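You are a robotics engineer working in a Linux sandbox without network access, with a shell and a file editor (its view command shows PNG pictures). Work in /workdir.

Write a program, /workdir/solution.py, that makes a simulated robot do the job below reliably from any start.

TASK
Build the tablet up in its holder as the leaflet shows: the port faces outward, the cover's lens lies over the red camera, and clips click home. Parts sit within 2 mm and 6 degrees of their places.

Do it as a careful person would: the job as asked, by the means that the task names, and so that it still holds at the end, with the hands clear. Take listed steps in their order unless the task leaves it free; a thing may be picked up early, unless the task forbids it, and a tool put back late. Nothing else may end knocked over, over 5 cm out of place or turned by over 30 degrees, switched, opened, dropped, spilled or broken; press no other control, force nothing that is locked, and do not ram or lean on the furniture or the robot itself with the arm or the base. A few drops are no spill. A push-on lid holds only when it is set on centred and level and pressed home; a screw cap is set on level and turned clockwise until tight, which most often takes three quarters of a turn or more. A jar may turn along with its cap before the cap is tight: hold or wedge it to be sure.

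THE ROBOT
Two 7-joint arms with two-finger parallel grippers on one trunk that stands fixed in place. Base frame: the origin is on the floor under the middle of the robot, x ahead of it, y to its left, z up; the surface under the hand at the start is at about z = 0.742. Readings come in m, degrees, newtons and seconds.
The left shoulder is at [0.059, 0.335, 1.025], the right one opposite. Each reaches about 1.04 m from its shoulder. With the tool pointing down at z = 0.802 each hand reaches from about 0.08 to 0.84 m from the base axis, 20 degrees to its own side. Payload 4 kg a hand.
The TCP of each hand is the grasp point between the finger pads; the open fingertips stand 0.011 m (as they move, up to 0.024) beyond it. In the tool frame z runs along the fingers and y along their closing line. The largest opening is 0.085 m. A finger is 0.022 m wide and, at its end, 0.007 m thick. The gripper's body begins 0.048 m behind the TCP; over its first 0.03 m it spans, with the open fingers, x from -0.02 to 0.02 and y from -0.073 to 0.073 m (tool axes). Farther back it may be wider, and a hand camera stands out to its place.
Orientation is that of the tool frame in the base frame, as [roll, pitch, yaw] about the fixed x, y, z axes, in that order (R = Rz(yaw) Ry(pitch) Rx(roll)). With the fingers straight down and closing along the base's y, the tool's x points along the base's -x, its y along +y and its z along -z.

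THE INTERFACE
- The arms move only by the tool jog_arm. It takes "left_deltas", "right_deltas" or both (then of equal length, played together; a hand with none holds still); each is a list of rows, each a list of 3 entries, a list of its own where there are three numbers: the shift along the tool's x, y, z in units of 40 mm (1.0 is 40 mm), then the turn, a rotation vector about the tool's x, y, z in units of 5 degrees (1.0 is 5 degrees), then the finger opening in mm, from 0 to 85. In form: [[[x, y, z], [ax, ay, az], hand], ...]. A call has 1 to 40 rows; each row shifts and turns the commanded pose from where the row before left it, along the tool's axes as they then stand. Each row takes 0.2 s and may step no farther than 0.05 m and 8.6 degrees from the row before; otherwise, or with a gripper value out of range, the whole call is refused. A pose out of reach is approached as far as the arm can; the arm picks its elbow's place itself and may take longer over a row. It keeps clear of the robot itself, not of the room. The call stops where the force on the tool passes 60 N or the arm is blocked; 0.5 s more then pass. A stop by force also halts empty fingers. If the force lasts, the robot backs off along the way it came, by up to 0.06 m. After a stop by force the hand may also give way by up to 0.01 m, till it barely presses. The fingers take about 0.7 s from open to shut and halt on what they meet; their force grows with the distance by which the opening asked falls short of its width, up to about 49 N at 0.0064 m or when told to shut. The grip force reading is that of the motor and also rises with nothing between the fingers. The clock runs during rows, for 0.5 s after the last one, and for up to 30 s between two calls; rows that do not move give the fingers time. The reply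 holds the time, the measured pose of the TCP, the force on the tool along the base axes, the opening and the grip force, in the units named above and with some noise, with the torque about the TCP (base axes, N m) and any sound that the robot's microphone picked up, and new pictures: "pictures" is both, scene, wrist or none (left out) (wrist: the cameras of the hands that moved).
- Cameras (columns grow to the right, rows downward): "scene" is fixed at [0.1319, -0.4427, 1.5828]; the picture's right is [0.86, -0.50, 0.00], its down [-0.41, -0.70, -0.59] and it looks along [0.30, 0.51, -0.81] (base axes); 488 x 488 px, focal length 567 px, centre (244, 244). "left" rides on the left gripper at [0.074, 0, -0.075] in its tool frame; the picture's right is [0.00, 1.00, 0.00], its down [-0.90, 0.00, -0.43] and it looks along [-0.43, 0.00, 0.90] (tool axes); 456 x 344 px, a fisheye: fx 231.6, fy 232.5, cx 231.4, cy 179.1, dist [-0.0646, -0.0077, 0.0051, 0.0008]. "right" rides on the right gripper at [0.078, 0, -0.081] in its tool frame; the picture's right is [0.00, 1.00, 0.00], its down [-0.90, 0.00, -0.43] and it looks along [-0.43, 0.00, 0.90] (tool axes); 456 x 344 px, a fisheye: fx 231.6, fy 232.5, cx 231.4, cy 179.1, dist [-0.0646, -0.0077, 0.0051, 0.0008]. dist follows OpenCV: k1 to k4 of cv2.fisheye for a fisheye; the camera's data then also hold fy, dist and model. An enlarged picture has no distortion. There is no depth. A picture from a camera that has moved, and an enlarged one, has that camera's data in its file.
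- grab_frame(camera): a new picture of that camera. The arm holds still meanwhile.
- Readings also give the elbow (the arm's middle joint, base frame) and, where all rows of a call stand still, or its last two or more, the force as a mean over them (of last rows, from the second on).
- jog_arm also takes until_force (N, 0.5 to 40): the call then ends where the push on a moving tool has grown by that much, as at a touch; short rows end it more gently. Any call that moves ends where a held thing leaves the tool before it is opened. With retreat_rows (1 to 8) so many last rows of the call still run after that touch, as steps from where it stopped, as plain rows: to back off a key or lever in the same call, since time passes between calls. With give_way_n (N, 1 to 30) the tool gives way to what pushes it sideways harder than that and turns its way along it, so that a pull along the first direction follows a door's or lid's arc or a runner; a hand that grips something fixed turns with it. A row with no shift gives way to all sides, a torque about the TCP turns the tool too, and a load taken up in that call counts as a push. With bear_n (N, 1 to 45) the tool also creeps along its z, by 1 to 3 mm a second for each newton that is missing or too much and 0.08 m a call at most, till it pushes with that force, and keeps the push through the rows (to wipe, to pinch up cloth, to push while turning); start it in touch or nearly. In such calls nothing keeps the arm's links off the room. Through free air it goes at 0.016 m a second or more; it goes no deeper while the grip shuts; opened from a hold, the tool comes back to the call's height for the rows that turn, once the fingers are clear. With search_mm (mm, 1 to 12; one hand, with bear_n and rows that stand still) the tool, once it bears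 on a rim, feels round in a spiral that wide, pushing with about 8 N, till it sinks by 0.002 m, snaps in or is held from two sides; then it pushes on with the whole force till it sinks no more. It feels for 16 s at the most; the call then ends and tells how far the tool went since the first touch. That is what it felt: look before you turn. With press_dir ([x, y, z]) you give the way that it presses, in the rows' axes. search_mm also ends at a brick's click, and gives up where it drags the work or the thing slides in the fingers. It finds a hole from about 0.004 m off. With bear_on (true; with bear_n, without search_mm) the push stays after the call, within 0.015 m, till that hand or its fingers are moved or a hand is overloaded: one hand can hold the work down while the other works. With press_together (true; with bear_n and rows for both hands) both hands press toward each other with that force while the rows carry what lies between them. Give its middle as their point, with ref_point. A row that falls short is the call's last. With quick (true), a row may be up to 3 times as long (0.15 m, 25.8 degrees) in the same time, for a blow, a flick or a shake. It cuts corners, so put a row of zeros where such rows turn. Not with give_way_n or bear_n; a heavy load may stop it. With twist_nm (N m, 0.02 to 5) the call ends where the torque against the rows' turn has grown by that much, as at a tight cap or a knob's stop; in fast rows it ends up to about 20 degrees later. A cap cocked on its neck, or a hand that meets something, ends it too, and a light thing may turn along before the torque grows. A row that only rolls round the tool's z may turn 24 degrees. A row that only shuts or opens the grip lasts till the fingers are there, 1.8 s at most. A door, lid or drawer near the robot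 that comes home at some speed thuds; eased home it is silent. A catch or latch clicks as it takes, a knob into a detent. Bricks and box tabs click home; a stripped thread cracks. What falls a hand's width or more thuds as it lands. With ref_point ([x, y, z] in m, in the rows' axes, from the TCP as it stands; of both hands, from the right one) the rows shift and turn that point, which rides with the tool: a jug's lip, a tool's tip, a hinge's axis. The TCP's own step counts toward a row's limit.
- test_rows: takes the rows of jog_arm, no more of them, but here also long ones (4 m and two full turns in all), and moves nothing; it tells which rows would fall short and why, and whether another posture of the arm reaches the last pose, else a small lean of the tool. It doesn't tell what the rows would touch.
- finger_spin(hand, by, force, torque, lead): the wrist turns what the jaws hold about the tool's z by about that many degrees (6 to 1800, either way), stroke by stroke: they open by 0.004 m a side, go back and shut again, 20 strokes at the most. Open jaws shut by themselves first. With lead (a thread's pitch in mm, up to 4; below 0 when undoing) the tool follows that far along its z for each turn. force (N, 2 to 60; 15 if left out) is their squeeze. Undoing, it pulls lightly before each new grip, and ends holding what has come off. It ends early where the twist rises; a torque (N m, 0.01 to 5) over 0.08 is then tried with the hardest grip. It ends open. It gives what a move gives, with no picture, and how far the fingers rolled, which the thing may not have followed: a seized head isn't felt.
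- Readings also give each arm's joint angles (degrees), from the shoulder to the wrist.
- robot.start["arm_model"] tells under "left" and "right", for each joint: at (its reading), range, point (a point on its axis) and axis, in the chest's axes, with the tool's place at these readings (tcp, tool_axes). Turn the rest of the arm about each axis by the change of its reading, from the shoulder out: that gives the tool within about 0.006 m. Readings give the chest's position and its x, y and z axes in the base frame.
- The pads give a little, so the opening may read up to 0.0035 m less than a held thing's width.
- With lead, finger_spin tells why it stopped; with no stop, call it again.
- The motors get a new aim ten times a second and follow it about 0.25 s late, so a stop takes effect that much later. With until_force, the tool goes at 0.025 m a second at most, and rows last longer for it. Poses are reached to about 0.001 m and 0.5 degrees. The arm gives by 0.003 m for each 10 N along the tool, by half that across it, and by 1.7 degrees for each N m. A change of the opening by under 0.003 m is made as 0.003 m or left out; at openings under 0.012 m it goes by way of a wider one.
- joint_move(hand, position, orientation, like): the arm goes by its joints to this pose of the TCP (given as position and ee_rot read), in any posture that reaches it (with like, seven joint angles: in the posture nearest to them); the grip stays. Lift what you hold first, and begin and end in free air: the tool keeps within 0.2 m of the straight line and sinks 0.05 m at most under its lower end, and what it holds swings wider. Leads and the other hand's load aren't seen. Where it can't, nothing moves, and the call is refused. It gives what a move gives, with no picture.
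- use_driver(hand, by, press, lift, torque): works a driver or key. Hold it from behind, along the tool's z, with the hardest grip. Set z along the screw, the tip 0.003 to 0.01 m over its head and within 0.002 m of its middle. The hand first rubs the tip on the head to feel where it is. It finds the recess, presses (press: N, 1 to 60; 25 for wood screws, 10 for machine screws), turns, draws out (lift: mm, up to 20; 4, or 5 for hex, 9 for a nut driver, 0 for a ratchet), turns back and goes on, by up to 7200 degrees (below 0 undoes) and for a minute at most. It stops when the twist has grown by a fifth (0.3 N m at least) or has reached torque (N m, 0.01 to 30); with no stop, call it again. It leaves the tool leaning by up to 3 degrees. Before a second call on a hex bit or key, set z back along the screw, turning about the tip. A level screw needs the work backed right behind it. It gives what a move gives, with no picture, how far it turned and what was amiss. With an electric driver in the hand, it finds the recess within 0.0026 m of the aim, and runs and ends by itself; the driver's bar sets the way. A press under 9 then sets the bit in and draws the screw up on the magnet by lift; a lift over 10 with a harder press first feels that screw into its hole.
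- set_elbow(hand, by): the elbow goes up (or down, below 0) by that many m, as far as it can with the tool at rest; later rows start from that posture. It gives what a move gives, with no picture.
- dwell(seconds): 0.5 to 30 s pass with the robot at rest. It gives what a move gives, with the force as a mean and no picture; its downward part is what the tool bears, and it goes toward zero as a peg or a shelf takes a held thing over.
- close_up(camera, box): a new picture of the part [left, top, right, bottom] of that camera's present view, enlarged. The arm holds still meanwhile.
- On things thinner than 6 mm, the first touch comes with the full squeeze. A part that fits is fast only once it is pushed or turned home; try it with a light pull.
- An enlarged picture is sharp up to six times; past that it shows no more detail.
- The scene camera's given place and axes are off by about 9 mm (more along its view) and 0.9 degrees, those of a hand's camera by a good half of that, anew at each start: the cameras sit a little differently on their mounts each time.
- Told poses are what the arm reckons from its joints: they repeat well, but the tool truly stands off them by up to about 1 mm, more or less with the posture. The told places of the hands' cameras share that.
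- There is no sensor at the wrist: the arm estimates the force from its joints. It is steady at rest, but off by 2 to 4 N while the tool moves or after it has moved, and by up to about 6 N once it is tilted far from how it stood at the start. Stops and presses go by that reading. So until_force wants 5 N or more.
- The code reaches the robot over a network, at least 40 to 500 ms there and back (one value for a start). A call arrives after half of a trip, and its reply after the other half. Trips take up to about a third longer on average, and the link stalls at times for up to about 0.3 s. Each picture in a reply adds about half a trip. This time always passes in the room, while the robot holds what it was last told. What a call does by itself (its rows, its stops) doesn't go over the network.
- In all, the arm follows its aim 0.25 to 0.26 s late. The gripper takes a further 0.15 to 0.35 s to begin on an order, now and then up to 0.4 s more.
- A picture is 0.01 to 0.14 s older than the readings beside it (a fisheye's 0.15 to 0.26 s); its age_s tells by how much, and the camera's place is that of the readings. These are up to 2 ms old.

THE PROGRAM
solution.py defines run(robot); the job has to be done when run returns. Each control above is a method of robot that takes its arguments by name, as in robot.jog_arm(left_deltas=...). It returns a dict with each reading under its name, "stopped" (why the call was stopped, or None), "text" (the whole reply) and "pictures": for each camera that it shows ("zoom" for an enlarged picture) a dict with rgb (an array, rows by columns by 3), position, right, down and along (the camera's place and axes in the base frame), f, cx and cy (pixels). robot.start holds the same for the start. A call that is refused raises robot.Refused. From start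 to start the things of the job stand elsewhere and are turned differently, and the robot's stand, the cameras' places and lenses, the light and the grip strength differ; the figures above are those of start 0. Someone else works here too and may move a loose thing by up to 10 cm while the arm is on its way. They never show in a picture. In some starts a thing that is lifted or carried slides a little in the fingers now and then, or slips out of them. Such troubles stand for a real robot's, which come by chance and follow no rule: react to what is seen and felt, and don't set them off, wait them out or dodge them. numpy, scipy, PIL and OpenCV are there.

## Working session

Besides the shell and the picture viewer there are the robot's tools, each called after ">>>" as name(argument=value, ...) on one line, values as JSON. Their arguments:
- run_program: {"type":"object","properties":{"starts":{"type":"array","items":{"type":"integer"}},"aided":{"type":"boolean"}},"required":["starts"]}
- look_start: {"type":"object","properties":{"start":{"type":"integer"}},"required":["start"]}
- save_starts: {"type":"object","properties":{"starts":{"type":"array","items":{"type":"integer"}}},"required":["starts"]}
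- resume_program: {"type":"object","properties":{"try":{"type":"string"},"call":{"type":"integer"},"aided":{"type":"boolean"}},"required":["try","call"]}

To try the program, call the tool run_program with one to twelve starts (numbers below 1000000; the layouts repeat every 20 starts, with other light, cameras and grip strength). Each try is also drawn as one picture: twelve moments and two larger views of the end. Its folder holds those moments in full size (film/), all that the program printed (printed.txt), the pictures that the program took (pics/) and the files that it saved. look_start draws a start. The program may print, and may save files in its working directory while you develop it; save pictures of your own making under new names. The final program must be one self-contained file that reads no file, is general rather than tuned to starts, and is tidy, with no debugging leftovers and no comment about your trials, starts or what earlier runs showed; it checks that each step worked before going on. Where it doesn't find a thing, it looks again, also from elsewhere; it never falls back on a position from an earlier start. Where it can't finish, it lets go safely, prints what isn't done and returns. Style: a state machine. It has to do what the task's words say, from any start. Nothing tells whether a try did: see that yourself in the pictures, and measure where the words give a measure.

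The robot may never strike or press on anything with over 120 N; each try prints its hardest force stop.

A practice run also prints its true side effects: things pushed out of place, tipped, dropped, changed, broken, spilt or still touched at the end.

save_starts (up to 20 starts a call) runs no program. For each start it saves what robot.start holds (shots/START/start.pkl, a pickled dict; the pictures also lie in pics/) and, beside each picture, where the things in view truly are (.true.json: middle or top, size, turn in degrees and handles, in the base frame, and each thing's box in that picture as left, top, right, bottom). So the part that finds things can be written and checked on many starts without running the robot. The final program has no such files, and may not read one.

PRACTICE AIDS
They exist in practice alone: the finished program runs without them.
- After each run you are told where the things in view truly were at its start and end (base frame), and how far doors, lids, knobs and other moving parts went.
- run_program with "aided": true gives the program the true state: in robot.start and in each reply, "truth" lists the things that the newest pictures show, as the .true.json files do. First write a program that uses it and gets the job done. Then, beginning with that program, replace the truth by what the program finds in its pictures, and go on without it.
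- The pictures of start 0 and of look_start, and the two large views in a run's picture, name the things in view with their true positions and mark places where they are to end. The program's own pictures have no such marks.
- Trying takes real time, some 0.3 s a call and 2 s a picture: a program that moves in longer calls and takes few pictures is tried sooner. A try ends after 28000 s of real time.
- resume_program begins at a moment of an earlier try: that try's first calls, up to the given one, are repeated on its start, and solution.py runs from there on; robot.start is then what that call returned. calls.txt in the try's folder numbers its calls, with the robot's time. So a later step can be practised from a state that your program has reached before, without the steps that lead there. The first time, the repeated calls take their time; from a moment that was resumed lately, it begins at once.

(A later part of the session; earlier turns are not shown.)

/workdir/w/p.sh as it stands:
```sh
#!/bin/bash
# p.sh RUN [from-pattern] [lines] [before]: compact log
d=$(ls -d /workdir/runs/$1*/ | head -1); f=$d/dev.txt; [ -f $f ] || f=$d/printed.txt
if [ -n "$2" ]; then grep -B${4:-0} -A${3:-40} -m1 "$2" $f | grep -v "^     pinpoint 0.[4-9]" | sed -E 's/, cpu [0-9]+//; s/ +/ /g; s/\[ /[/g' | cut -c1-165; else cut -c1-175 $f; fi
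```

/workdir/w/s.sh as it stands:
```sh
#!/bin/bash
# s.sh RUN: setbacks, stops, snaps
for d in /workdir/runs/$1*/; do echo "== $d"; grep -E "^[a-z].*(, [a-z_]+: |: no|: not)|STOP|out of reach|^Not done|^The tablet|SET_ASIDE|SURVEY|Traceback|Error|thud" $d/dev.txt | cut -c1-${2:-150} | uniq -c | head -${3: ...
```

```bash
cd /workdir; w/s.sh 022 130; w/p.sh 022_start1 "^FIND main board" 62
```

```text
== /workdir/runs/022_start1/
      1 large camera, approach: it is no longer where it was seen
      1    [269] STOP stopped in row 10 (right hand): the held thing left the tool; the commanded pose is now the measured one
      1 main board, carry: it slipped out of the fingers
     12 main board, approach: there is no room for the fingers
      1 Not done: main board, modem, card reader, shield can, left battery, right battery, left bridge, right bridge, cover, pen
snaps: 0
== /workdir/runs/022_start2/
      1 SET_ASIDE left speaker [call 71, 188 s, cpu 54]
      1 shield can, approach: the two views of it disagree
      1 The tablet is built.
snaps: 7
== /workdir/runs/022_start5/
      1 pen, check: it lies off its place
      1 The tablet is built.
snaps: 7
== /workdir/runs/022_start6/
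      1    [180] STOP stopped in row 1 (right hand): the force on the tool passed its limit at 60 N (the readings are from after the stop)
      1 modem, approach: it is no longer where it was seen
      1 right battery, pick: it slipped out of the fingers
      1    [388] STOP stopped in row 1 (right hand): the held thing left the tool; the commanded pose is now the measured one
      1 right speaker: no longer seen in its place
      1 right speaker, check: it lies off its place
      1 The tablet is built.
snaps: 7
FIND main board [call 259, 649 s]
 #67 fit_freely BOARD q=0.70 [518.89 -259.31 746. ] yaw -62.9 tilt 4.0 d [0.03 0.25 1.06 0.24 4.02 -0.21]
APPROACH main board [call 261, 671 s]
 #68 fit_freely BOARD q=0.64 [518.8 -259.23 745.67] yaw -62.9 tilt 3.7 d [-0.09 -0.05 -0.34 0.03 -0.28 -0.03]
PICK main board [call 263, 684 s]
 grip right hand [518.81 -259.27 771.4 ] yaw -63 rel [-1.63 0.11 25.67 -0.26 21.27 -0.05] w 30.0 room 3.5 bite 1.3 True cost 0.99 expo 0
 feel None tips 748.1 rel [0.39 -0.93 -0.5 ] [-0.2, 0.5, 0.1]
 fingers 28.0 -> 30.0, 17 N [-0.1, 0.5, 0.2]
CARRY main board [call 268, 696 s]
 [269] STOP stopped in row 10 (right hand): the held thing left the tool; the commanded pose is now the measured one
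main board, carry: it slipped out of the fingers
RECOVER main board [call 269, 698 s]
FIND main board [call 270, 700 s]
 #69 fit_freely BOARD q=0.61 [559.16 -57.31 758.39] yaw -90.2 tilt 7.2 d [0.07 0.4 1.63 7.11 0.95 -0.17]
 #70 fit built q=0.67 [519.95 -59.79 753.77] yaw -90.2 tilt 0.0 d [-0.1 0.01 0.03 -0. -0. -0.02]
 offset main board [-2.62 -0.3 4.62 7.11 0.96 -0.08]
APPROACH main board [call 272, 704 s]
 #71 fit_freely BOARD q=0.52 [559.01 -56.97 758.9 ] yaw -90.3 tilt 13.6 d [-0.35 -0.1 0.52 6.47 -0.56 -0.01]
main board, approach: there is no room for the fingers
RECOVER main board [call 274, 718 s]
FIND main board [call 275, 722 s]
 pinpoint 0.39
 #72 fit_freely BOARD q=0.64 [559.22 -57.22 758.23] yaw -90.3 tilt 7.6 d [0.24 0.36 1.47 7.59 0.98 -0.22]
 #73 fit built q=0.65 [520.04 -59.76 753.77] yaw -90.2 tilt 0.0 d [-0.09 0.1 0.03 -0. -0. 0.01]
 offset main board [-2.66 -0.33 4.47 7.59 0.99 -0.15]
APPROACH main board [call 277, 726 s]
 #74 fit_freely BOARD q=0.52 [559.14 -56.77 758.59] yaw -90.4 tilt 12.8 d [-0.46 -0.04 0.36 5.24 -1.15 0.1 ]
main board, approach: there is no room for the fingers
RECOVER main board [call 279, 740 s]
RELOCATE main board [call 280, 745 s]
 #75 fit built q=0.61 [520.2 -59.93 753.34] yaw -90.1 tilt 0.0 d [0.11 0.21 0.1 -0.01 -0.01 0.08]
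FIND main board [call 282, 748 s]
 pinpoint 0.37
 #76 fit_freely BOARD q=0.57 [558.94 -57.31 758.43] yaw -90.2 tilt 6.5 d [-0.16 0.65 1.67 6.38 1.3 -0.12]
 #77 fit built q=0.64 [519.72 -59.84 753.78] yaw -90.2 tilt 0.0 d [0.03 -0.26 0.04 -0. -0. 0.03]
 offset main board [-2.63 -0.29 4.65 6.39 1.31 -0.08]
APPROACH main board [call 284, 755 s]
 #78 fit_freely BOARD q=0.49 [558.97 -56.81 758.21] yaw -90.6 tilt 12.0 d [-0.5 0.01 -0.23 5.57 -1.94 -0.11]
main board, approach: there is no room for the fingers
RECOVER main board [call 286, 770 s]
FIND main board [call 287, 774 s]
 #79 fit_freely BOARD q=0.60 [559.13 -57.12 758.14] yaw -90.4 tilt 8.0 d [0.3 0.31 1.38 7.85 1.55 -0.38]
 #80 fit built q=0.64 [520. -59.61 753.74] yaw -90.2 tilt 0.0 d [-0.21 0.12 -0. -0. -0. -0.02]
 offset main board [-2.63 -0.38 4.41 7.86 1.56 -0.31]
APPROACH main board [call 289, 778 s]
 #81 fit_freely BOARD q=0.55 [559.13 -56.85 758.38] yaw -90.5 tilt 12.5 d [-0.28 0.03 0.23 4.61 -1.31 0.13]
main board, approach: there is no room for the fingers
RECOVER main board [call 291, 792 s]
FIND main board [call 292, 797 s]
 pinpoint 0.39
 #82 fit_freely BOARD q=0.61 [558.85 -56.99 758.15] yaw -90.3 tilt 8.0 d [0.28 0.56 1.39 7.92 1.28 -0.3 ]
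 #83 fit built q=0.65 [519.7 -59.51 753.74] yaw -90.2 tilt 0.0 d [-0.22 -0.23 0. -0. -0. 0.01]
 offset main board [-2.65 -0.36 4.41 7.92 1.28 -0.24]
APPROACH main board [call 294, 801 s]
 #84 fit_freely BOARD q=0.54 [558.89 -56.59 758.2 ] yaw -90.5 tilt 12.1 d [-0.4 0.04 0.03 4.21 -1.45 0.05]
main board, approach: there is no room for the fingers
RECOVER main board [call 296, 815 s]
RELOCATE main board [call 297, 820 s]
 #85 fit built q=0.61 [520.3 -59.89 753.34] yaw -90.1 tilt 0.0 d [0.24 0.46 0.1 -0. -0.01 0.09]
FIND main board [call 299, 823 s]
```

```bash
cd /workdir && w/p.sh 022_start6 "\[180\]" 7 8; echo ...; w/p.sh 022_start6 "right speaker: no longer" 24 7;  echo ...; w/p.sh 022_start5 "^FIND pen" 44; w/p.sh 022_start1 "large camera, approach" 3 5
```

```text
 feel 780.8 tips 756.7 rel [0.17 0.12 5.76] [-1.6, -0.7, 3.5]
 fingers 14.5 -> 14.1, 0 N [-1.1, -0.6, -2.3]
CHECK small camera [call 175, 388 s]
 #43 fit_freely SMALL_CAMERA q=0.89 [565.64 -123.87 754.26] yaw -0.5 tilt 0.2 d [-0.09 -0.06 0. -0.19 -0.07 -0.52]
 #44 fit built q=0.88 [520.18 -59.34 754.24] yaw -89.8 tilt 0.0 d [-0.55 0.08 -0.02 -0. 0. 0.09]
 offset small camera [0.21 0.21 0.03 -0.09 -0.21 89.25]
PRESS small camera [call 177, 390 s]
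 [180] STOP stopped in row 1 (right hand): the force on the tool passed its limit at 60 N (the readings are from after the stop); the commanded pose is now the measu
 feel 785.2 tips 761.3 rel [0.67 -0.26 6.07] [-1.5, 1.1, 1.2]
CHOOSE small camera [call 181, 399 s]
 leads [(358.0, 149.0, 742.0, 21), (506.0, -234.0, 742.0, 176), (376.0, 48.0, 742.0, -102), (329.0, -195.0, 742.0, -143), (416.0, 396.0, 742.0, 93)]
FIND port board [call 181, 399 s]
 #45 fit_freely PORT q=0.86 [357.82 148.92 742.42] yaw 16.8 tilt 0.0 d [-0.06 0.14 -0.03 0.03 -0.01 0.51]
APPROACH port board [call 185, 425 s]
...
 #116 fit built q=0.64 [519.82 -58.86 754.3 ] yaw -90.0 tilt 0.0 d [-0.59 -0.11 0.05 0.01 -0.02 -0.01]
 #117 fit built q=0.60 [520.01 -59.09 754.24] yaw -90.0 tilt 0.0 d [-0.36 0.07 -0.01 0. 0.01 0.02]
 #118 fit built q=0.58 [519.89 -59.19 754.24] yaw -90.0 tilt 0.0 d [-0.26 -0.04 -0.01 0.01 0.01 0.01]
 #119 fit SPEAKER q=0.73 [489.13 22.27 754.31] yaw -91.0 tilt 0.6 d [-0.12 -0.7 0.03 -0.56 -0.15 -1.03]
 offset left speaker [-0.12 -0.7 0.03 -0.56 -0.15 -1.03]
 #120 fit SPEAKER q=0.74 [489.04 -138.01 754.25] yaw -90.2 tilt 2.9 d [-2.19 -0.86 0.02 -1.1 2.67 -0.17]
 offset right speaker [-2.19 -0.86 0.02 -1.1 2.67 -0.17]
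right speaker: no longer seen in its place
CHECK right speaker [call 472, 1025 s]
 #121 fit_freely SPEAKER q=0.75 [489.51 -138.14 754.27] yaw 90.0 tilt 0.1 d [0.18 0.21 0.01 -0.03 -0.14 -0.95]
 #122 fit built q=0.86 [519.74 -58.95 754.21] yaw -89.9 tilt 0.0 d [-0.5 -0.2 -0.04 0.01 0.02 0.06]
 offset right speaker [-1.85 -0.32 0.08 0.19 -0.04 179.93]
right speaker, check: it lies off its place
RECOVER right speaker [call 474, 1027 s]
FIND right speaker [call 474, 1027 s]
 #123 fit_freely SPEAKER q=0.95 [489.68 -138.33 754.29] yaw 90.1 tilt 0.2 d [0.28 0.08 0.01 -0.02 -0.22 -0.87]
 #124 fit built q=0.89 [519.91 -59.11 754.23] yaw -89.9 tilt 0.0 d [-0.14 0.05 -0.02 0. 0.01 0.09]
 offset right speaker [-1.84 -0.39 0.07 0.33 -0.02 179.96]
APPROACH right speaker [call 476, 1035 s]
 #125 fit_freely SPEAKER q=0.96 [489.75 -137.66 755.41] yaw 90.1 tilt 5.7 d [0.67 -0.08 1.12 0.04 -5.49 -0.01]
 #126 fit_freely SPEAKER q=0.82 [489.8 -137.6 755.55] yaw 90.3 tilt 8.6 d [0.06 -0.05 0.14 -0.63 -8.53 0.16]
 #127 fit_freely SPEAKER q=0.99 [489.75 -137.56 755.56] yaw 90.2 tilt 7.2 d [0.05 0.05 0.01 0.08 1.38 -0.03]
PICK right speaker [call 482, 1056 s]
 grip right hand [489.7 -133.7 783.17] yaw -90 rel [-7.96 0.22 26.73 -0.65 -8.53 0.05] w 36.0 room 0.4 bite 1.1 True cost 2.06 expo 0
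 feel None tips 756.0 rel [0.6 -0.1 1.91] [-1.2, -1.7, 3.5]
 fingers 31.0 -> 35.9, 23 N [-0.7, 0.9, -1.0]
CARRY right speaker [call 489, 1066 s]
SEAT right speaker [call 490, 1068 s]
 #128 fit SPEAKER q=0.99 [490.17 -140.12 767.01] yaw -89.5 tilt 1.7 d [-0.33 -0.04 0.29 -0.23 -1.68 0.38]
 #129 fit built q=0.88 [519.7 -59.14 754.21] yaw -89.8 tilt 0.0 d [-0.06 -0.18 -0.04 0.01 0.02 0.1 ]
...
FIND pen [call 476, 1188 s]
 #141 fit_freely PEN q=0.61 [409.55 290.44 742.38] yaw 90.2 tilt 0.3 d [0.03 0.45 0.29 -0. 0.25 -0.48]
APPROACH pen [call 479, 1203 s]
 #142 fit_freely PEN q=0.48 [409.84 290.47 742.64] yaw 90.1 tilt 0.0 d [0.03 -0.29 0.26 0. -0.29 -0.08]
PICK pen [call 481, 1209 s]
 grip left hand [409.84 290.47 767.16] yaw 90 rel [0. 0. 24.52 0. 0. 180. ] w 7.6 room 0.4 bite 2.7 True cost -1.21 expo 0
 feel 766.3 tips 742.2 rel [-0.04 0.43 5.52] [1.4, 0.1, 1.6]
 fingers 2.6 -> 8.1, 40 N [1.8, 0.1, -1.0]
CARRY pen [call 487, 1222 s]
SEAT pen [call 488, 1225 s]
 #143 fit PEN q=0.85 [577.85 90.53 778.14] yaw -89.7 tilt 0.6 d [-0.34 -0.62 -0.06 -0.17 0.59 0.21]
 #144 fit built q=0.76 [619.94 90.85 753.67] yaw -90.0 tilt 0.1 d [-0.55 -0.18 -0.22 -0.04 0.05 0.02]
 feel 790.3 tips 766.2 rel [-0.07 -0.16 6.2 ] [-0.6, -0.3, 1.4]
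 fingers 13.0 -> 12.4, 0 N [-0.5, -0.8, -0.6]
CHECK pen [call 494, 1235 s]
 #145 fit_freely PEN q=0.56 [580.76 89.86 765.59] yaw 89.8 tilt 6.5 d [-0.27 -1.81 -3.49 0.01 -6.47 -0.81]
 #146 fit built q=0.59 [620.17 90.93 753.73] yaw -89.9 tilt 0.0 d [-0.63 0.05 -0.15 -0.02 -0. 0.06]
 offset pen [1.03 2.58 -0.35 10.15 0.04 179.49]
pen, check: it lies off its place
RECOVER pen [call 496, 1237 s]
FIND pen [call 496, 1237 s]
 #147 fit_freely PEN q=0.72 [580.73 89.97 764.89] yaw 89.8 tilt 3.5 d [-0.56 -1.67 -2.8 0. -3.54 -0.82]
 #148 fit built q=0.59 [620.26 90.81 753.73] yaw -89.9 tilt 0.0 d [-0.26 0.12 -0.16 -0.02 -0.01 0.05]
 offset pen [0.81 2.47 -1.05 5.56 -0. 179.67]
APPROACH pen [call 498, 1243 s]
 #149 fit_freely PEN q=0.57 [580.56 90.28 765.3 ] yaw 90.1 tilt 1.2 d [0.34 0.17 0.39 -0.02 2.36 0.24]
PICK pen [call 500, 1250 s]
 grip left hand [580.56 90.28 789.21] yaw 90 rel [0. 0. 23.91 0. 0. 180. ] w 7.6 room 0.4 bite 3.3 True cost -0.97 expo 0
 feel 789.7 tips 765.6 rel [0.14 0.32 6.87] [0.4, 0.7, 2.8]
 fingers 2.6 -> 7.7, 39 N [-1.1, 0.3, 0.4]
CARRY pen [call 506, 1263 s]
SEAT pen [call 507, 1265 s]
 #150 fit PEN q=0.43 [579.14 90.15 777.74] yaw -89.5 tilt 0.6 d [0.35 0.34 -0.16 0.26 0.35 0.45]
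 pinpoint 0.26
 #151 fit_freely PEN q=0.85 [577. 91.22 776.65] yaw -89.7 tilt 1.6 d [-0.02 0.27 -1.25 -0. 1.4 0.21]
 #152 fit built q=0.70 [620.71 91.16 753.53] yaw -90.0 tilt 0.1 d [-0.5 0.52 -0.35 -0.04 0.08 0.01]
 feel 790.2 tips 766.1 rel [-0.57 -0.4 5.24] [-2.1, -1.8, 4.1]
 fingers 13.0 -> 12.7, 0 N [-0.9, -2.0, 1.6]
CHECK pen [call 513, 1275 s]
 #153 fit_freely PEN q=0.35 [579.66 88.95 768.75] yaw 90.5 tilt 0.1 d [-0.66 -0.64 -0.34 0. -0.11 -0.09]
 #154 fit built q=0.54 [620.8 90.29 753.74] yaw -89.9 tilt 0.0 d [0.37 0.61 -0.15 -0.02 -0.02 0.12]
FIND large camera [call 110, 288 s]
 #27 fit_freely LARGE_CAMERA q=0.94 [283.51 -168.91 741.96] yaw 24.3 tilt 0.0 d [-0.07 0.02 0.02 -0.03 -0.01 -0.06]
APPROACH large camera [call 112, 295 s]
 #28 fit_freely LARGE_CAMERA q=0.07 [283.51 -168.92 741.98] yaw 24.3 tilt 0.1 d [-0. -0.01 0.02 -0.07 -0.04 0.03]
large camera, approach: it is no longer where it was seen
RECOVER large camera [call 114, 300 s]
FIND large camera [call 115, 303 s]
 pinpoint 0.01
```

```bash
cd /workdir && ls && wc -l src/*.py w/devtools.py && cat w/mk.sh && cat src/a_geometry.py src/b_models.py
```

```text
pics
runs
shots
solution.py
src
start0
w
  190 src/a_geometry.py
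  159 src/b_models.py
  260 src/c_vision.py
  232 src/d_arm.py
   64 src/e_setup.py
  116 src/f_grips.py
  501 src/g_job.py
   98 w/devtools.py
 1620 total
#!/bin/bash
cd /workdir; cat src/[a-z]_*.py $@ > solution.py; python3 -m pyflakes solution.py 2>/dev/null; python3 -c "import ast;ast.parse(open('/workdir/solution.py').read())"
import itertools
from dataclasses import dataclass
from enum import Enum, auto

import cv2
import numpy as np
from scipy.optimize import least_squares
from scipy.spatial.transform import Rotation


# ----------------------------------------------------------------- geometry

def frame(rotation=np.eye(3), position=(0, 0, 0)):
    out = np.eye(4)
    out[:3, :3] = rotation
    out[:3, 3] = position
    return out


def pose(x=0.0, y=0.0, z=0.0, yaw=0.0):
    c, s = np.cos(np.radians(yaw)), np.sin(np.radians(yaw))
    return np.array([[c, -s, 0, x], [s, c, 0, y], [0, 0, 1, z], [0, 0, 0, 1.0]])


def twist(six):
    """The frame for a shift (mm) and a rotation vector (degrees)."""
    return frame(cv2.Rodrigues(np.radians(np.asarray(six[3:], float)))[0], six[:3])


def untwist(t):
    return np.r_[t[:3, 3], Rotation.from_matrix(t[:3, :3]).as_rotvec(degrees=True)]


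def inverse(t):
    return frame(t[:3, :3].T, -t[:3, :3].T @ t[:3, 3])


def apply(t, points):
    return np.asarray(points) @ t[:3, :3].T + t[:3, 3]


def lifted(t, by):
    return pose(z=by) @ t


def yaw_of(t):
    return np.degrees(np.arctan2(t[1, 0], t[0, 0]))


def tilt_of(t):
    return np.degrees(np.arccos(np.clip(t[2, 2], -1, 1)))


def levelled(t):
    return pose(*t[:3, 3], yaw_of(t))


def wrap(angle, period=360.0):
    return (angle + period / 2) % period - period / 2


def apart(a, b):
    """The level distance between two frames."""
    return float(np.linalg.norm(a[:2, 3] - b[:2, 3]))


def lattice(xs, ys, z=0.0):
    x, y = np.meshgrid(xs, ys)
    return np.stack([x, y, np.full_like(x, z, dtype=float)], -1)


class Solid:
    """An upright prism with rounded corners; with no height it is a print on what lies below.

    `trust` weighs its edges in a fit. A bevelled top rises by `ridge` over the edges that are seen.
    """

    def __init__(self, colour, x, y, w, h, bottom, top=None, radius=0.0, trust=1.0, ridge=0.0):
        self.colour, self.trust, self.ridge = colour, trust, ridge
        self.bottom = bottom
        self.top = bottom + 0.02 if top is None else top
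        self.middle, self.half = np.array([x, y], float), np.array([w, h]) / 2
        self.radius = radius
        angles = np.radians(np.arange(0, 360, 15 if radius else 90))
        self.normals = np.c_[np.cos(angles), np.sin(angles)]
        self.offsets = self.normals @ self.middle + abs(self.normals) @ (self.half - radius) + radius

    def moved(self, x, y, z):
        return Solid(self.colour, *(self.middle + (x, y)), *(2 * self.half), self.bottom + z, self.top + z,
                     self.radius, self.trust, self.ridge)

    def outline(self, step):
        """Points along the outline, sharp corners left out, and their outward normals."""
        core = self.half - self.radius
        points, normals = [], []
        for quarter in range(4):
            axis = quarter % 2
            out = np.eye(2)[axis] * (1 if quarter < 2 else -1)
            along = np.array([-out[1], out[0]])
            reach = core[1 - axis] - max(0.0, 0.7 - self.radius)
            count = int(2 * reach / step + 0.5)
            for k in range(count):
                points.append(out * self.half[axis] + along * reach * ((2 * k + 1) / count - 1))
                normals.append(out)
            count = int(np.pi / 2 * self.radius / step + 0.5) if self.radius > 1.4 else 0
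            for k in range(count):
                angle = np.pi / 2 * (k + 0.5) / count
                normals.append(out * np.cos(angle) + along * np.sin(angle))
                points.append(core * (out + along) + self.radius * normals[-1])
        return np.reshape(points, (-1, 2)) + self.middle, np.reshape(normals, (-1, 2))

    def entry(self, origins, rays):
        """How far each downward ray goes till it enters (inf if never), and if by the top."""
        upper = (self.top - origins[:, 2]) / rays[:, 2]
        lower = (self.bottom - origins[:, 2]) / rays[:, 2]
        a = origins[:, :2] + upper[:, None] * rays[:, :2]
        b = origins[:, :2] + lower[:, None] * rays[:, :2]
        near = np.flatnonzero(((np.minimum(a, b) <= self.middle + self.half)
                               & (np.maximum(a, b) >= self.middle - self.half)).all(1))
        distance, by_top = np.full(len(rays), np.inf), np.zeros(len(rays), bool)
        if len(near):
            out_a = a[near] @ self.normals.T - self.offsets
            out_b = b[near] @ self.normals.T - self.offsets
            cut = out_a / np.where(out_a == out_b, 1e-9, out_a - out_b)
            enter = np.where(out_a > 0, np.where(out_b > 0, 2.0, cut), 0.0).max(1)
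            leave = np.where((out_a <= 0) & (out_b > 0), cut, 1.0).min(1)
            depth = upper[near] + enter * (lower[near] - upper[near])
            distance[near] = np.where(enter <= leave, depth, np.inf)
            by_top[near] = enter == 0
        return distance, by_top


class Model:
    """A thing made of solids. Its origin lies under its middle; `period` is its symmetry."""

    def __init__(self, solids, period=360, face=None, step=0.8):
        self.solids, self.period = solids, period
        self.size = 2 * np.max([abs(s.middle) + s.half for s in solids], 0)
        self.height = max(s.top for s in solids)
        self.face = self.height if face is None else face
        self.radius = np.linalg.norm(self.size) / 2
        self.corners = lattice(*np.outer(self.size / 2, (-1, 1))).reshape(-1, 3)
        self.box = Solid('', 0, 0, *self.size, min(s.bottom for s in solids), self.height)
        points, normals, owners, trust = [], [], [], []
        for k, s in enumerate(solids):
            if not s.trust:
                continue
            xy, out = s.outline(step)
            for z, weight in [(s.top, 1.0), (s.bottom, 0.5)][:2 if s.top - s.bottom > 0.3 else 1]:
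                points += [(*p, z) for p in xy]
                normals += [(*n, 0.0) for n in out]
                owners += [k] * len(xy)
                trust += [weight * s.trust] * len(xy)
        self.points, self.normals = np.reshape(points, (-1, 3)), np.reshape(normals, (-1, 3))
        self.owners, self.trust = np.array(owners), np.array(trust)

    def footprint(self, margin, step):
        """Points that cover the model's underside and a margin round it."""
        reach = self.size / 2 + margin
        return lattice(*(np.linspace(-r, r, int(2 * r / step) + 2) for r in reach)).reshape(-1, 3)


def cast(scene, origins, rays):
    """Follows rays into a list of (model, frame).

    Gives the first solid on each ray, counted through the whole list (-1 for none),
    the distance to it, and whether it is met on its top.
    """
    origins = np.broadcast_to(origins, rays.shape)
    index, nearest = np.full(len(rays), -1), np.full(len(rays), np.inf)
    on_top, count = np.zeros(len(rays), bool), 0
    for model, at in scene:
        local_origins, local_rays = apply(inverse(at), origins), rays @ at[:3, :3]
        local_rays[:, 2] = np.minimum(local_rays[:, 2], -1e-3)
        near = np.flatnonzero(model.box.entry(local_origins, local_rays)[0] < np.inf)
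        local_origins, local_rays = local_origins[near], local_rays[near]
        for number, solid in enumerate(model.solids if len(near) else (), count):
            distance, by_top = solid.entry(local_origins, local_rays)
            closer = distance < nearest[near]
            hit = near[closer]
            index[hit], nearest[hit], on_top[hit] = number, distance[closer], by_top[closer]
        count += len(model.solids)
    return index, nearest, on_top


def highest(scene, points):
    """The height of the scene over each of the points (-inf where there is nothing)."""
    origins = np.c_[points[:, :2], np.full(len(points), 2000.0)]
    index, distance, _ = cast(scene, origins, np.tile([0.0, 0.0, -1.0], (len(points), 1)))
    return 2000.0 - distance + np.array([s.ridge for model, _ in scene for s in model.solids])[index]


# ------------------------------------------------------------------- the kit

COLOURS = {
    'black': (52, 51, 51), 'floor': (135, 135, 135), 'cream': (170, 165, 155),
    'white': (192, 187, 177), 'steel': (158, 155, 152), 'gold': (180, 145, 76),
    'red': (154, 55, 51), 'purple': (89, 61, 116), 'blue': (47, 76, 133),
    'glass': (10, 14, 33), 'teal': (48, 130, 127), 'yellow': (196, 165, 51),
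    'orange': (198, 112, 48), 'amber': (160, 108, 48), 'green': (52, 92, 60),
    'pale green': (107, 132, 112), 'chrome': (175, 172, 168), 'finger': (30, 30, 30),
}
METALS = {'steel': 0.9, 'gold': 0.9, 'chrome': 0.6}      # how much their brightness varies


def fence(colour, x, y, w, h, bottom, top, wall, ridge):
    """Four bars round an opening of w by h."""
    dx, dy = (w + wall) / 2, (h + wall) / 2
    bars = [(x + s * dx, y, wall, h + 2 * wall) for s in (-1, 1)] + [(x, y + s * dy, w + 2 * wall, wall) for s in (-1, 1)]
    return [Solid(colour, *bar, bottom, top, trust=0.5, ridge=ridge) for bar in bars]


def tablet_model():
    """The frame in its holder; the origin is on the frame's floor, the main board's side is +y."""
    pockets = [('black', -81, -30, 22, 36, 4.6), ('black', 81, -30, 22, 36, 4.6), ('red', -78, 42, 15, 15, 4.9),
               ('white', -83, 10, 12, 28, 2.9), ('purple', 64.5, 45, 11, 11, 4.8), ('blue', 85, 33, 18, 24, 4.9),
               ('gold', 81, 5, 13, 13, 4)]
    solids = [Solid('cream', 0, 0, 223.5, 143.5, -12, -3, 5, trust=0.2),
              Solid('floor', 0, 0, 200, 120, -3, 0, trust=0),
              Solid('pale green', 0, 39, 108, 30, 0, radius=1.5)]
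    solids += fence('black', 0, 0, 195.6, 115.6, -2.9, 2.4, 4.7, 0.6)
    for colour, x, y, w, h, inset in pockets:
        solids.append(Solid(colour, x, y, w - inset, h - inset, 0, radius=4.4 if colour == 'gold' else 0.8))
        solids += fence('black', x, y, w + 0.5, h + 0.5, 0, 1.4, 2.1, 1.0)
    for sx, sy in itertools.product((-1, 1), repeat=2):
        for x in (-33, 33):
            solids.append(Solid('black', x + sx * 25.35, -18 + sy * 33.3, 2.2, 12, 0, 1.4, trust=0.5, ridge=1.0))
            solids.append(Solid('black', x + sx * 20.3, -18 + sy * 38.3, 12, 2.2, 0, 1.4, trust=0.5, ridge=1.0))
        solids.append(Solid('black', sx * 98.5, sy * 54, 2.5, 5, 0, 6.5, trust=0))
        solids.append(Solid('black', sx * 94, sy * 58.5, 5, 2.5, 0, 6.5, trust=0))
        solids.append(Solid('cream', sx * 106.5, sy * 53.5, 6, 31, -3, 1, trust=0))
        solids.append(Solid('cream', sx * 90, sy * 66.5, 26, 6, -3, 1, trust=0))
    solids += [Solid('gold', x, 47, 3, 3, 0, 6, 1.5, trust=0) for x in (-50, 50)]
    return Model(solids, face=0.5, step=1.5)


def camera_model(colour, side, height, lens, glass):
    return Model([Solid(colour, 0, 0, side, side, 0, height - 2.1, 1.5, ridge=0.5),
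                  Solid('black', 0, 0, lens, lens, height - 1.6, height - 0.6, lens / 2),
                  Solid('glass', 0, 0, glass, glass, height - 0.1, radius=glass / 2, trust=0.2)], 90, step=0.5)


def module_model(colour, top):
    return Model([Solid(colour, 0, 0, 18.1, 13.1, 0, 4.1, 1, ridge=0.4), Solid(top, 0, 0, 10, 6, 4.6)], 180, step=0.6)


def board_model():
    solids = [Solid('green', 0, 0, 110.1, 30.2, 0, 1.9), Solid('black', 0, 3, 26.2, 13.4, 2, 3.7, trust=0.3)]
    for side, colour in ((-1, 'yellow'), (1, 'teal')):
        solids += fence(colour, side * 31.1, 5.45, 18.9, 14.1, 2, 3.4, 1.2, 0.6)
        solids.append(Solid('gold', side * 33, -11, 12, 4, 2.1, trust=0.5))
    marks = [('white', 16.5, -1.7, 7, 4.2), ('white', 16.5, -6.1, 7.6, 3.2), ('yellow', -25.5, -5.6, 12.3, 5.2),
             ('black', 1.9, -11.5, 3, 2.2)]
    return Model(solids + [Solid(*mark, 2, trust=0.5) for mark in marks], face=2, step=1.0)


def cover_model():
    solids = [Solid('orange', 0, 0, 204.8, 124.6, 0, 7.8, 7), Solid('black', 0, 0, 120, 28, 9, 20.5, 9, trust=0.5),
              Solid('black', -78, 42, 22, 22, 9, 9.6, 4)]
    for side in (-1, 1):
        solids += [Solid('black', side * 35, y, 10, 2.4, 9, 13.7, trust=0.5) for y in (-36.3, -47.7)]
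        solids.append(Solid('black', side * 56.5, -42, 2.2, 9, 9, 13, trust=0.3))
    return Model(solids, face=10, step=1.5)


def port_model():
    """The socket points along +x; the printed pads and chips are its clearest marks."""
    solids = [Solid('blue', 0, 0, 17.8, 23.75, 0, 2.5, 1.5, ridge=0.5), Solid('blue', -5.5, 0, 4.7, 22.4, 2.6, 6),
              Solid('steel', 4.1, 0, 9.4, 8.8, 2.6, 5.6, 0.8, trust=0.3)]
    marks = [('white', 4.8, -9.45, 2, 2.25), ('yellow', -1.4, 6.8, 1.15, 3.4), ('yellow', 6.5, -5.6, 1.4, 2.3),
             ('black', 3.8, 7.3, 1, 3.1), ('black', 1.1, -8.4, 2.2, 2.8)]
    return Model(solids + [Solid(*mark, 3, radius=0.4, trust=1.5) for mark in marks], face=3, step=0.5)


def pen_model():
    """Flat slices through the pen's axis and along its crest."""
    solids = [Solid('chrome', 0, 0, 95, 7.9, 3.8, trust=0.3), Solid('chrome', 0, 0, 93.8, 3.7, 7, ridge=0.9)]
    for side in (-1, 1):
        solids += [Solid('black', side * x, 0, 2.62, w, 3.8) for x, w in ((48.8, 6.7), (51.4, 5.5), (54, 4.3))]
        solids.append(Solid('black', side * 48.4, 0, 3, 3.7, 6.9))
    return Model(solids, 180, face=5, step=0.6)


TABLET, BOARD, PORT, COVER, PEN = tablet_model(), board_model(), port_model(), cover_model(), pen_model()
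SPEAKER = Model([Solid('black', 0, 0, 22, 36, 0, 6.4, 3, ridge=0.5), Solid('steel', 0, 0, 14, 22, 6.9, radius=3.3),
                 Solid('black', 0, 0, 9, 17, 6.95, radius=3)], 180)
ANTENNA = Model([Solid('white', 0, 0, 12.2, 28.2, 0, 5.4, 2, ridge=0.5)]
                + [Solid('gold', 0, y, 7, 1.6, 5.9, trust=0.5) for y in (-9, -3, 3, 9)], 180, step=0.6)
MOTOR = Model([Solid('gold', 0, 0, 12.7, 12.7, 0, 5.5, 6.35, ridge=0.5), Solid('steel', 0, 0, 7.2, 7.2, 6, radius=3.6)],
              15, step=0.5)
LARGE_CAMERA, SMALL_CAMERA = camera_model('red', 15, 8, 11.4, 7.4), camera_model('purple', 11, 7, 8.4, 5.4)
MODEM, READER = module_model('teal', 'black'), module_model('yellow', 'steel')
SHIELD = Model([Solid('steel', 0, 0, 29.8, 16.9, 0, 4, 1, ridge=0.5)], 180)
BATTERY = Model([Solid('black', 0, -4, 48, 66, 0, 5.2, 2, ridge=0.7), Solid('amber', 0, 33.1, 48, 8.2, 0, 1.7),
                 Solid('gold', 0, 33, 12, 4, 2.1, trust=0.3), Solid('white', 0, -29.3, 44, 9, 5.9)], step=1.2)
BRIDGE = Model([Solid('orange', 0, 0, 14.1, 17.1, 0, 3.4, 1, ridge=0.5)]
               + [Solid('steel', 0, y, 10, 4.5, 4) for y in (-5, 5)], 180, step=0.6)


@dataclass(eq=False)
class Part:
    """A step of the leaflet: what goes where, and how it is handled."""

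    name: str
    model: Model
    place: tuple              # x, y and z of its underside in the tablet
    widths: tuple             # across x and across y; None where it is not gripped that way
    rim: float                # height of the gripped faces
    top: float                # height at which it is pressed
    clip: float = 0.0         # how high its clips hold it till they click
    drop: float = 0.8         # how far it may fall into its place
    lowest: float = -1.2      # the fingertips stay above this height on it
    proof: float = 0.55       # the share of its edges that has to be seen
    host: Model = None        # the loose part that bears its socket

    @property
    def slot(self):
        return pose(*self.place)

    @property
    def thin(self):
        """Whether it is too low for the flats of upright fingers."""
        return self.rim < 3


PARTS = [
    Part('left speaker', SPEAKER, (-81, -30, 0), (22, 36), 7, 7),
    Part('right speaker', SPEAKER, (81, -30, 0), (22, 36), 7, 7),
    Part('large camera', LARGE_CAMERA, (-78, 42, 0), (15, 15), 6.4, 8),
    Part('antenna', ANTENNA, (-83, 10, 0), (12, 28), 6, 6),
    Part('small camera', SMALL_CAMERA, (64.5, 45, 0), (11, 11), 5.4, 7),
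    Part('port board', PORT, (85, 33, 0), (17.5, 23), 5.7, 5.8, proof=0.5),
    Part('vibration motor', MOTOR, (81, 5, 0), (12.6, 12.6), 6, 6),
    Part('main board', BOARD, (0, 39.5, 0), (None, 30), 2, 4, drop=4.5, proof=0.5),
    Part('modem', MODEM, (31, 45, 2), (18, 13), 4.5, 4.8, clip=1.5, host=BOARD),
    Part('card reader', READER, (-31, 45, 2), (18, 13), 4.5, 4.8, clip=1.5, host=BOARD),
    Part('shield can', SHIELD, (0, 42.5, 2), (30, 17), 4.5, 4.6, clip=1.5, host=BOARD),
    Part('left battery', BATTERY, (-33, -18, 0), (48, None), 6, 6),
    Part('right battery', BATTERY, (33, -18, 0), (48, None), 6, 6),
    Part('left bridge', BRIDGE, (-33, 21.5, 2.4), (14, 17), 4, 4.3, clip=1.5),
    Part('right bridge', BRIDGE, (33, 21.5, 2.4), (14, 17), 4, 4.3, clip=1.5),
    Part('cover', COVER, (0, 0, 3), (None, 28), 22, 22, clip=0.9, lowest=11.5),
    Part('pen', PEN, (0, -42, 12.2), (None, 7.6), 4.6, 7.6, clip=1.5, proof=0.4),
]


def assembly(parts):
    """The tablet with these parts in their places."""
    return Model(TABLET.solids + [s.moved(*p.place) for p in parts for s in p.model.solids], face=0.5, step=1.2)
```

```bash
cd /workdir && cat src/c_vision.py
```

```text
# -------------------------------------------------------------------- vision

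WIDE, NARROW = (2.4, 1.6, 1.0, 0.6, 0.5), (0.8, 0.6, 0.5)      # how far edges are sought, round by round


class Picture:
    """A picture with its camera's frame (x right, y down, z along), colours evened out by `gain`."""

    def __init__(self, data, mount=np.eye(4), gain=1.0):
        self.data, self.gain = data, gain
        axes = Rotation.from_matrix(np.c_[data['right'], data['down'], data['along']]).as_matrix()
        self.told = frame(axes, 1000 * np.asarray(data['position']))
        self.camera = self.told @ mount
        self.image = cv2.GaussianBlur(np.float32(data['rgb'] * gain), (0, 0), 0.8)
        self.blockers = []

    @property
    def eye(self):
        return self.camera[:3, 3]

    def project(self, points, camera=None):
        camera, d = self.camera if camera is None else camera, self.data
        q = (points - camera[:3, 3]) @ camera[:3, :3]
        if d.get('model') == 'fisheye':
            r = np.hypot(q[..., 0], q[..., 1])
            angle = np.arctan2(r, q[..., 2])
            scale = angle * np.polyval([*d['dist'][::-1], 1], angle ** 2) / np.maximum(r, 1e-9)
        else:
            scale = 1 / np.maximum(q[..., 2], 1e-3)
        focal = np.array([d['f'], d.get('fy', d['f'])])
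        return q[..., :2] * scale[..., None] * focal + (d['cx'], d['cy'])

    def scale(self, point):
        """Pixels for each millimetre at that point."""
        return self.data['f'] / max((point - self.eye) @ self.camera[:3, 2], 1.0)

    def inside(self, pixels, margin=2):
        rows, columns = self.image.shape[:2]
        return ((pixels > margin) & (pixels < (columns - margin, rows - margin))).all(-1)

    def sample(self, pixels):
        at = np.float32(pixels - 0.5)
        return cv2.remap(self.image, at[..., 0], at[..., 1], cv2.INTER_LINEAR,
                         borderMode=cv2.BORDER_REPLICATE)


def likeness(image, colour, shade=0.55):
    """From 0 to 1, how well each pixel fits a colour whose brightness varies by `shade`."""
    colour = np.float32(colour)
    total, wanted = image.sum(-1, keepdims=True) + 45, colour.sum() + 45
    hue = (((image + 15) / total - (colour + 15) / wanted) ** 2).sum(-1) / 0.085 ** 2
    light = (np.log(total[..., 0] / wanted) / shade) ** 2
    return np.float32(1 / (1 + (hue + light) ** 2))


def edge_field(image, floor):
    """The edges' direction as a doubled-angle vector whose length saturates at 1."""
    root = np.sqrt(image + 4)
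    gx, gy = (cv2.Sobel(root, cv2.CV_32F, *axis, scale=0.125) for axis in ((1, 0), (0, 1)))
    xx, yy, xy = (cv2.GaussianBlur(p.sum(-1), (0, 0), 0.6) for p in (gx * gx, gy * gy, gx * gy))
    return np.dstack([xx - yy, 2 * xy]) / (xx + yy + floor ** 2)[..., None]


class Plan:
    """Part of a picture, redrawn as the plane z = 0 of `base` looks from above."""

    def __init__(self, picture, base, half, density):
        self.picture, self.base, self.density = picture, base, density
        self.counts = np.ceil(np.broadcast_to(half, 2) * density).astype(int)
        grid = lattice(*(np.arange(-n, n + 1) / density for n in self.counts))
        pixels = picture.project(apply(base, grid))
        self.seen = picture.inside(pixels)
        shrink = picture.scale(base[:3, 3]) / density
        source = picture.image
        if shrink > 1.5:
            source = cv2.GaussianBlur(source, (0, 0), 0.45 * shrink)
        at = np.float32(pixels - 0.5)
        self.image = cv2.remap(source, at[..., 0], at[..., 1], cv2.INTER_LINEAR,
                               borderMode=cv2.BORDER_REPLICATE)
        self.edges = np.float32(edge_field(self.image, 0.3) * self.seen[..., None])
        self.colours = {}

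    def colour(self, name):
        if name not in self.colours:
            self.colours[name] = likeness(self.image, COLOURS[name], METALS.get(name, 0.55)) * self.seen
        return self.colours[name]

    def match(self, model, yaw, ray):
        """How well the model, turned by yaw and seen along the ray, fits at each pixel."""
        turn = pose(z=-model.face, yaw=yaw)
        counts = np.ceil((abs(turn[:2, :2]) @ model.size / 2 + 2) * self.density + 2).astype(int)
        grid = lattice(*(np.arange(-n, n + 1) / self.density for n in counts))
        rays = np.tile(ray, (grid.size // 3, 1))
        index, _, on_top = cast([(model, turn)], grid.reshape(-1, 3) - 100 * rays, rays)
        index, on_top = index.reshape(grid.shape[:2]), on_top.reshape(grid.shape[:2])
        names = np.array([s.colour for s in model.solids] + [''])[index]
        shades = np.float32([COLOURS[s.colour] for s in model.solids] + [(0, 255, 255)])[index]
        edges = np.float32(edge_field(cv2.GaussianBlur(shades, (0, 0), 0.6), 1.0))
        crosswise = edges @ (np.cos(np.radians(2 * yaw)), np.sin(np.radians(2 * yaw))) > 0
        sides = [edges * part[..., None] / np.linalg.norm(edges[part], axis=1).sum() for part in (crosswise, ~crosswise)]

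        def spread(image, kernel):
            border = counts[1], counts[1], counts[0], counts[0]
            return cv2.matchTemplate(cv2.copyMakeBorder(image, *border, cv2.BORDER_CONSTANT),
                                     kernel, cv2.TM_CCORR)

        colours, weights = 0.0, 0.0
        for name in sorted(set(names[on_top]) - {'', 'glass'}):
            patch = np.float32((names == name) & on_top)
            weight = np.sqrt(patch.sum())
            colours = colours + weight * np.log(spread(self.colour(name), patch / patch.sum()).clip(0) + 0.03)
            weights += weight
        return np.sqrt(np.prod([spread(self.edges, side).clip(0) for side in sides], 0)) * np.exp(colours / weights)

    def search(self, model, yaws, count=1):
        """The best places of the model in this plane, as (score, frame), the best first."""
        ray = (self.base[:3, 3] - self.picture.eye) @ self.base[:3, :3]
        best, best_yaw = np.zeros(self.seen.shape, np.float32), np.zeros(self.seen.shape)
        for yaw in yaws:
            score = self.match(model, yaw, ray / np.linalg.norm(ray))
            best_yaw[score > best] = yaw
            best = np.maximum(best, score)
        found = []
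        for _ in range(count):
            row, column = np.unravel_index(best.argmax(), best.shape)
            x, y = (np.array([column, row]) - self.counts) / self.density
            found.append((float(best[row, column]), self.base @ pose(x, y, -model.face, best_yaw[row, column])))
            cv2.circle(best, (int(column), int(row)), int(0.6 * model.size.min() * self.density), 0, -1)
        return found


class Edges:
    """Those edges of a model that a picture should show, and where they are found in it."""

    def __init__(self, picture, model, at, others=()):
        self.picture = picture
        scene = [(model, at), *others, *picture.blockers]
        names = np.array([s.colour for m, _ in scene for s in m.solids] + [''])
        shades = np.float32([COLOURS.get(name, (0, 0, 0)) for name in names])
        shown = np.flatnonzero(picture.inside(picture.project(apply(at, model.points)), 6))
        points, normals = model.points[shown], model.normals[shown]
        inner, _, inner_top = cast(scene, picture.eye, apply(at, points - 0.3 * normals) - picture.eye)
        outer, _, outer_top = cast(scene, picture.eye, apply(at, points + 0.7 * normals) - picture.eye)
        keep = (inner == model.owners[shown]) & (names[inner] != names[outer]) & (names[outer] != 'finger')
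        self.points, self.normals, self.trust = points[keep], normals[keep], model.trust[shown][keep]
        self.within = (shades[inner] * np.where(inner_top, 1, 0.6)[:, None])[keep]
        self.beyond = (shades[outer] * np.where(outer_top, 1, 0.6)[:, None])[keep]
        self.open = (outer < 0)[keep]
        self.signed = (~np.isin(names[inner], list(METALS)) & (inner_top | (names[inner] == 'black')))[keep]
        self.scale = picture.scale(at[:3, 3])

    def find(self, at, reach):
        """Looks for each edge across its line, up to `reach` mm from where `at` puts it."""
        if not len(self.points):
            self.pixels, self.across, self.weight = np.zeros((0, 2)), np.zeros((0, 2)), np.zeros(0)
            return
        project = self.picture.project
        pixels = project(apply(at, self.points))
        along = project(apply(at, self.points + 0.1 * np.cross((0, 0, 1), self.normals))) - pixels
        outward = project(apply(at, self.points + 0.1 * self.normals)) - pixels
        across = along[:, ::-1] * (1, -1) / np.linalg.norm(along, axis=1, keepdims=True)
        across *= np.sign((across * outward).sum(1, keepdims=True))
        span = max(1.5, reach * self.scale)
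        steps = np.arange(-np.ceil(2 * span) - 3, np.ceil(2 * span) + 4) / 2
        profile = self.picture.sample(pixels[:, None] + across[:, None] * steps[:, None])
        change, steps = profile[:, :-4] - profile[:, 4:], steps[2:-2]
        wanted = self.within - np.where(self.open[:, None], profile[:, -1], self.beyond)
        wanted /= np.linalg.norm(wanted, axis=1, keepdims=True) + 1e-6
        strength = np.where(self.signed[:, None], (change * wanted[:, None]).sum(2),
                            np.linalg.norm(change, axis=2))
        peak = (strength[:, 1:-1] >= strength[:, :-2]) & (strength[:, 1:-1] > strength[:, 2:])
        merit = np.where(peak, strength[:, 1:-1] * (1 - 0.4 * (steps[1:-1] / span) ** 2), 0)
        k, rows = merit.argmax(1) + 1, np.arange(len(pixels))
        before, top, after = (strength[rows, k + shift] for shift in (-1, 0, 1))
        offset = steps[k] + np.clip(0.25 * (before - after) / np.minimum(before - 2 * top + after, -1e-6), -0.3, 0.3)
        self.pixels, self.across = pixels + across * offset[:, None], across
        self.weight = self.trust * np.clip((merit.max(1) - 3) / 8, 0, 1)

    def errors(self, at, camera=None):
        """How far the found edges lie from the model's, in mm."""
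        pixels = self.picture.project(apply(at, self.points), camera)
        return ((pixels - self.pixels) * self.across).sum(1) / self.scale

    def residuals(self, at, reach, camera=None):
        """The errors, robustly squashed and so weighed that a picture counts as a few readings."""
        errors, knee = self.errors(at, camera), max(0.3 * reach, 0.35 / self.scale)
        squashed = np.sign(errors) * knee * np.sqrt(np.log1p((errors / knee) ** 2))
        return squashed * np.sqrt(self.weight * 16 / max(self.trust.sum(), 30)) / 0.08

    def support(self, at):
        """The share of the edges that are found where the model has them."""
        close = abs(self.errors(at)) < max(0.3, 0.7 / self.scale)
        return float((self.trust * close * (self.weight > 0.2 * self.trust)).sum() / max(self.trust.sum(), 1e-6))


def fit(pictures, model, start, sigma, others=(), reaches=WIDE[1:]):
    """Moves a model till its edges lie on those in the pictures.

    `sigma` tells how far it may lie from `start` along and about its own axes.
    Gives the frame and the share of its edges that are confirmed.
    """
    at = start
    for number, reach in enumerate(reaches):
        if number in (0, len(reaches) - 2):
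            views = [Edges(p, model, at, others) for p in pictures]
        for view in views:
            view.find(at, reach)

        def residuals(six):
            trial = start @ twist(six)
            return np.concatenate([v.residuals(trial, reach) for v in views] + [six / np.asarray(sigma)])

        at = start @ twist(least_squares(residuals, untwist(inverse(start) @ at), max_nfev=12).x)
    return at, min(view.support(at) for view in views)


def along_ray(picture, at, rise):
    """The frame that looks the same in the picture but lies higher by `rise`."""
    ray = at[:3, 3] - picture.eye
    return pose(*(ray * rise / ray[2])) @ at


def scan(picture, model, middle, half, count=1, finer=1.0):
    """The likeliest places of a model that lies, turned any way, on the level of `middle`."""
    length = model.size.max()
    density = finer * (1.4 if length < 40 else 0.8 if length < 150 else 0.5)
    yaws = np.arange(0, model.period, min(15, np.degrees(6 / density / length)))
    return Plan(picture, pose(*middle[:2], middle[2] + model.face), half, density).search(model, yaws, count)


def pinpoint(picture, model, guess, rises=(0,)):
    """The best match of a model close to a guess, as (score, frame)."""
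    density = min(4, 160 / model.size.max())
    found = [Plan(picture, lifted(along_ray(picture, guess, rise), model.face), model.size / 2 + 8, density)
             .search(model, np.arange(-4, 5) * min(2.5, 80 / model.size.max()))[0] for rise in rises]
    return max(found, key=lambda f: f[0])


def fit_freely(pictures, model, guess, others):
    """Like `fit`, for a thing that may be propped up.

    A small thing is taken as level unless it fits clearly better otherwise; one picture tells little of its height.
    """
    large = model.radius > 30
    deep, leans = large or len(pictures) > 1, np.where(model.size[::-1] > 10, 3, 0.1)
    sigma = (3, 3, 3 if deep else 0.1, *(leans if large else (0.4, 0.4)), 5)
    at, support = fit(pictures, model, guess, sigma, others, reaches=NARROW)
    if support < 0.85:
        at, support = max((at, support), fit(pictures, model, guess, sigma, others), key=lambda f: f[1])
    best = support + (0.08 if large else 0.15)
    for drop, axis in itertools.product((2, -2, 6, -6), (0, 1)):
        angle = np.degrees(2 * drop / model.size[1 - axis])
        if deep and best < 0.85 and abs(angle) < 25:
            start = guess @ twist(np.eye(6)[3 + axis] * angle)
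            trial = fit(pictures, model, start, (3, 3, 3, *leans, 5), others, reaches=WIDE)
            if trial[1] > best:
                (at, support), best = trial, trial[1]
    return at, support
```

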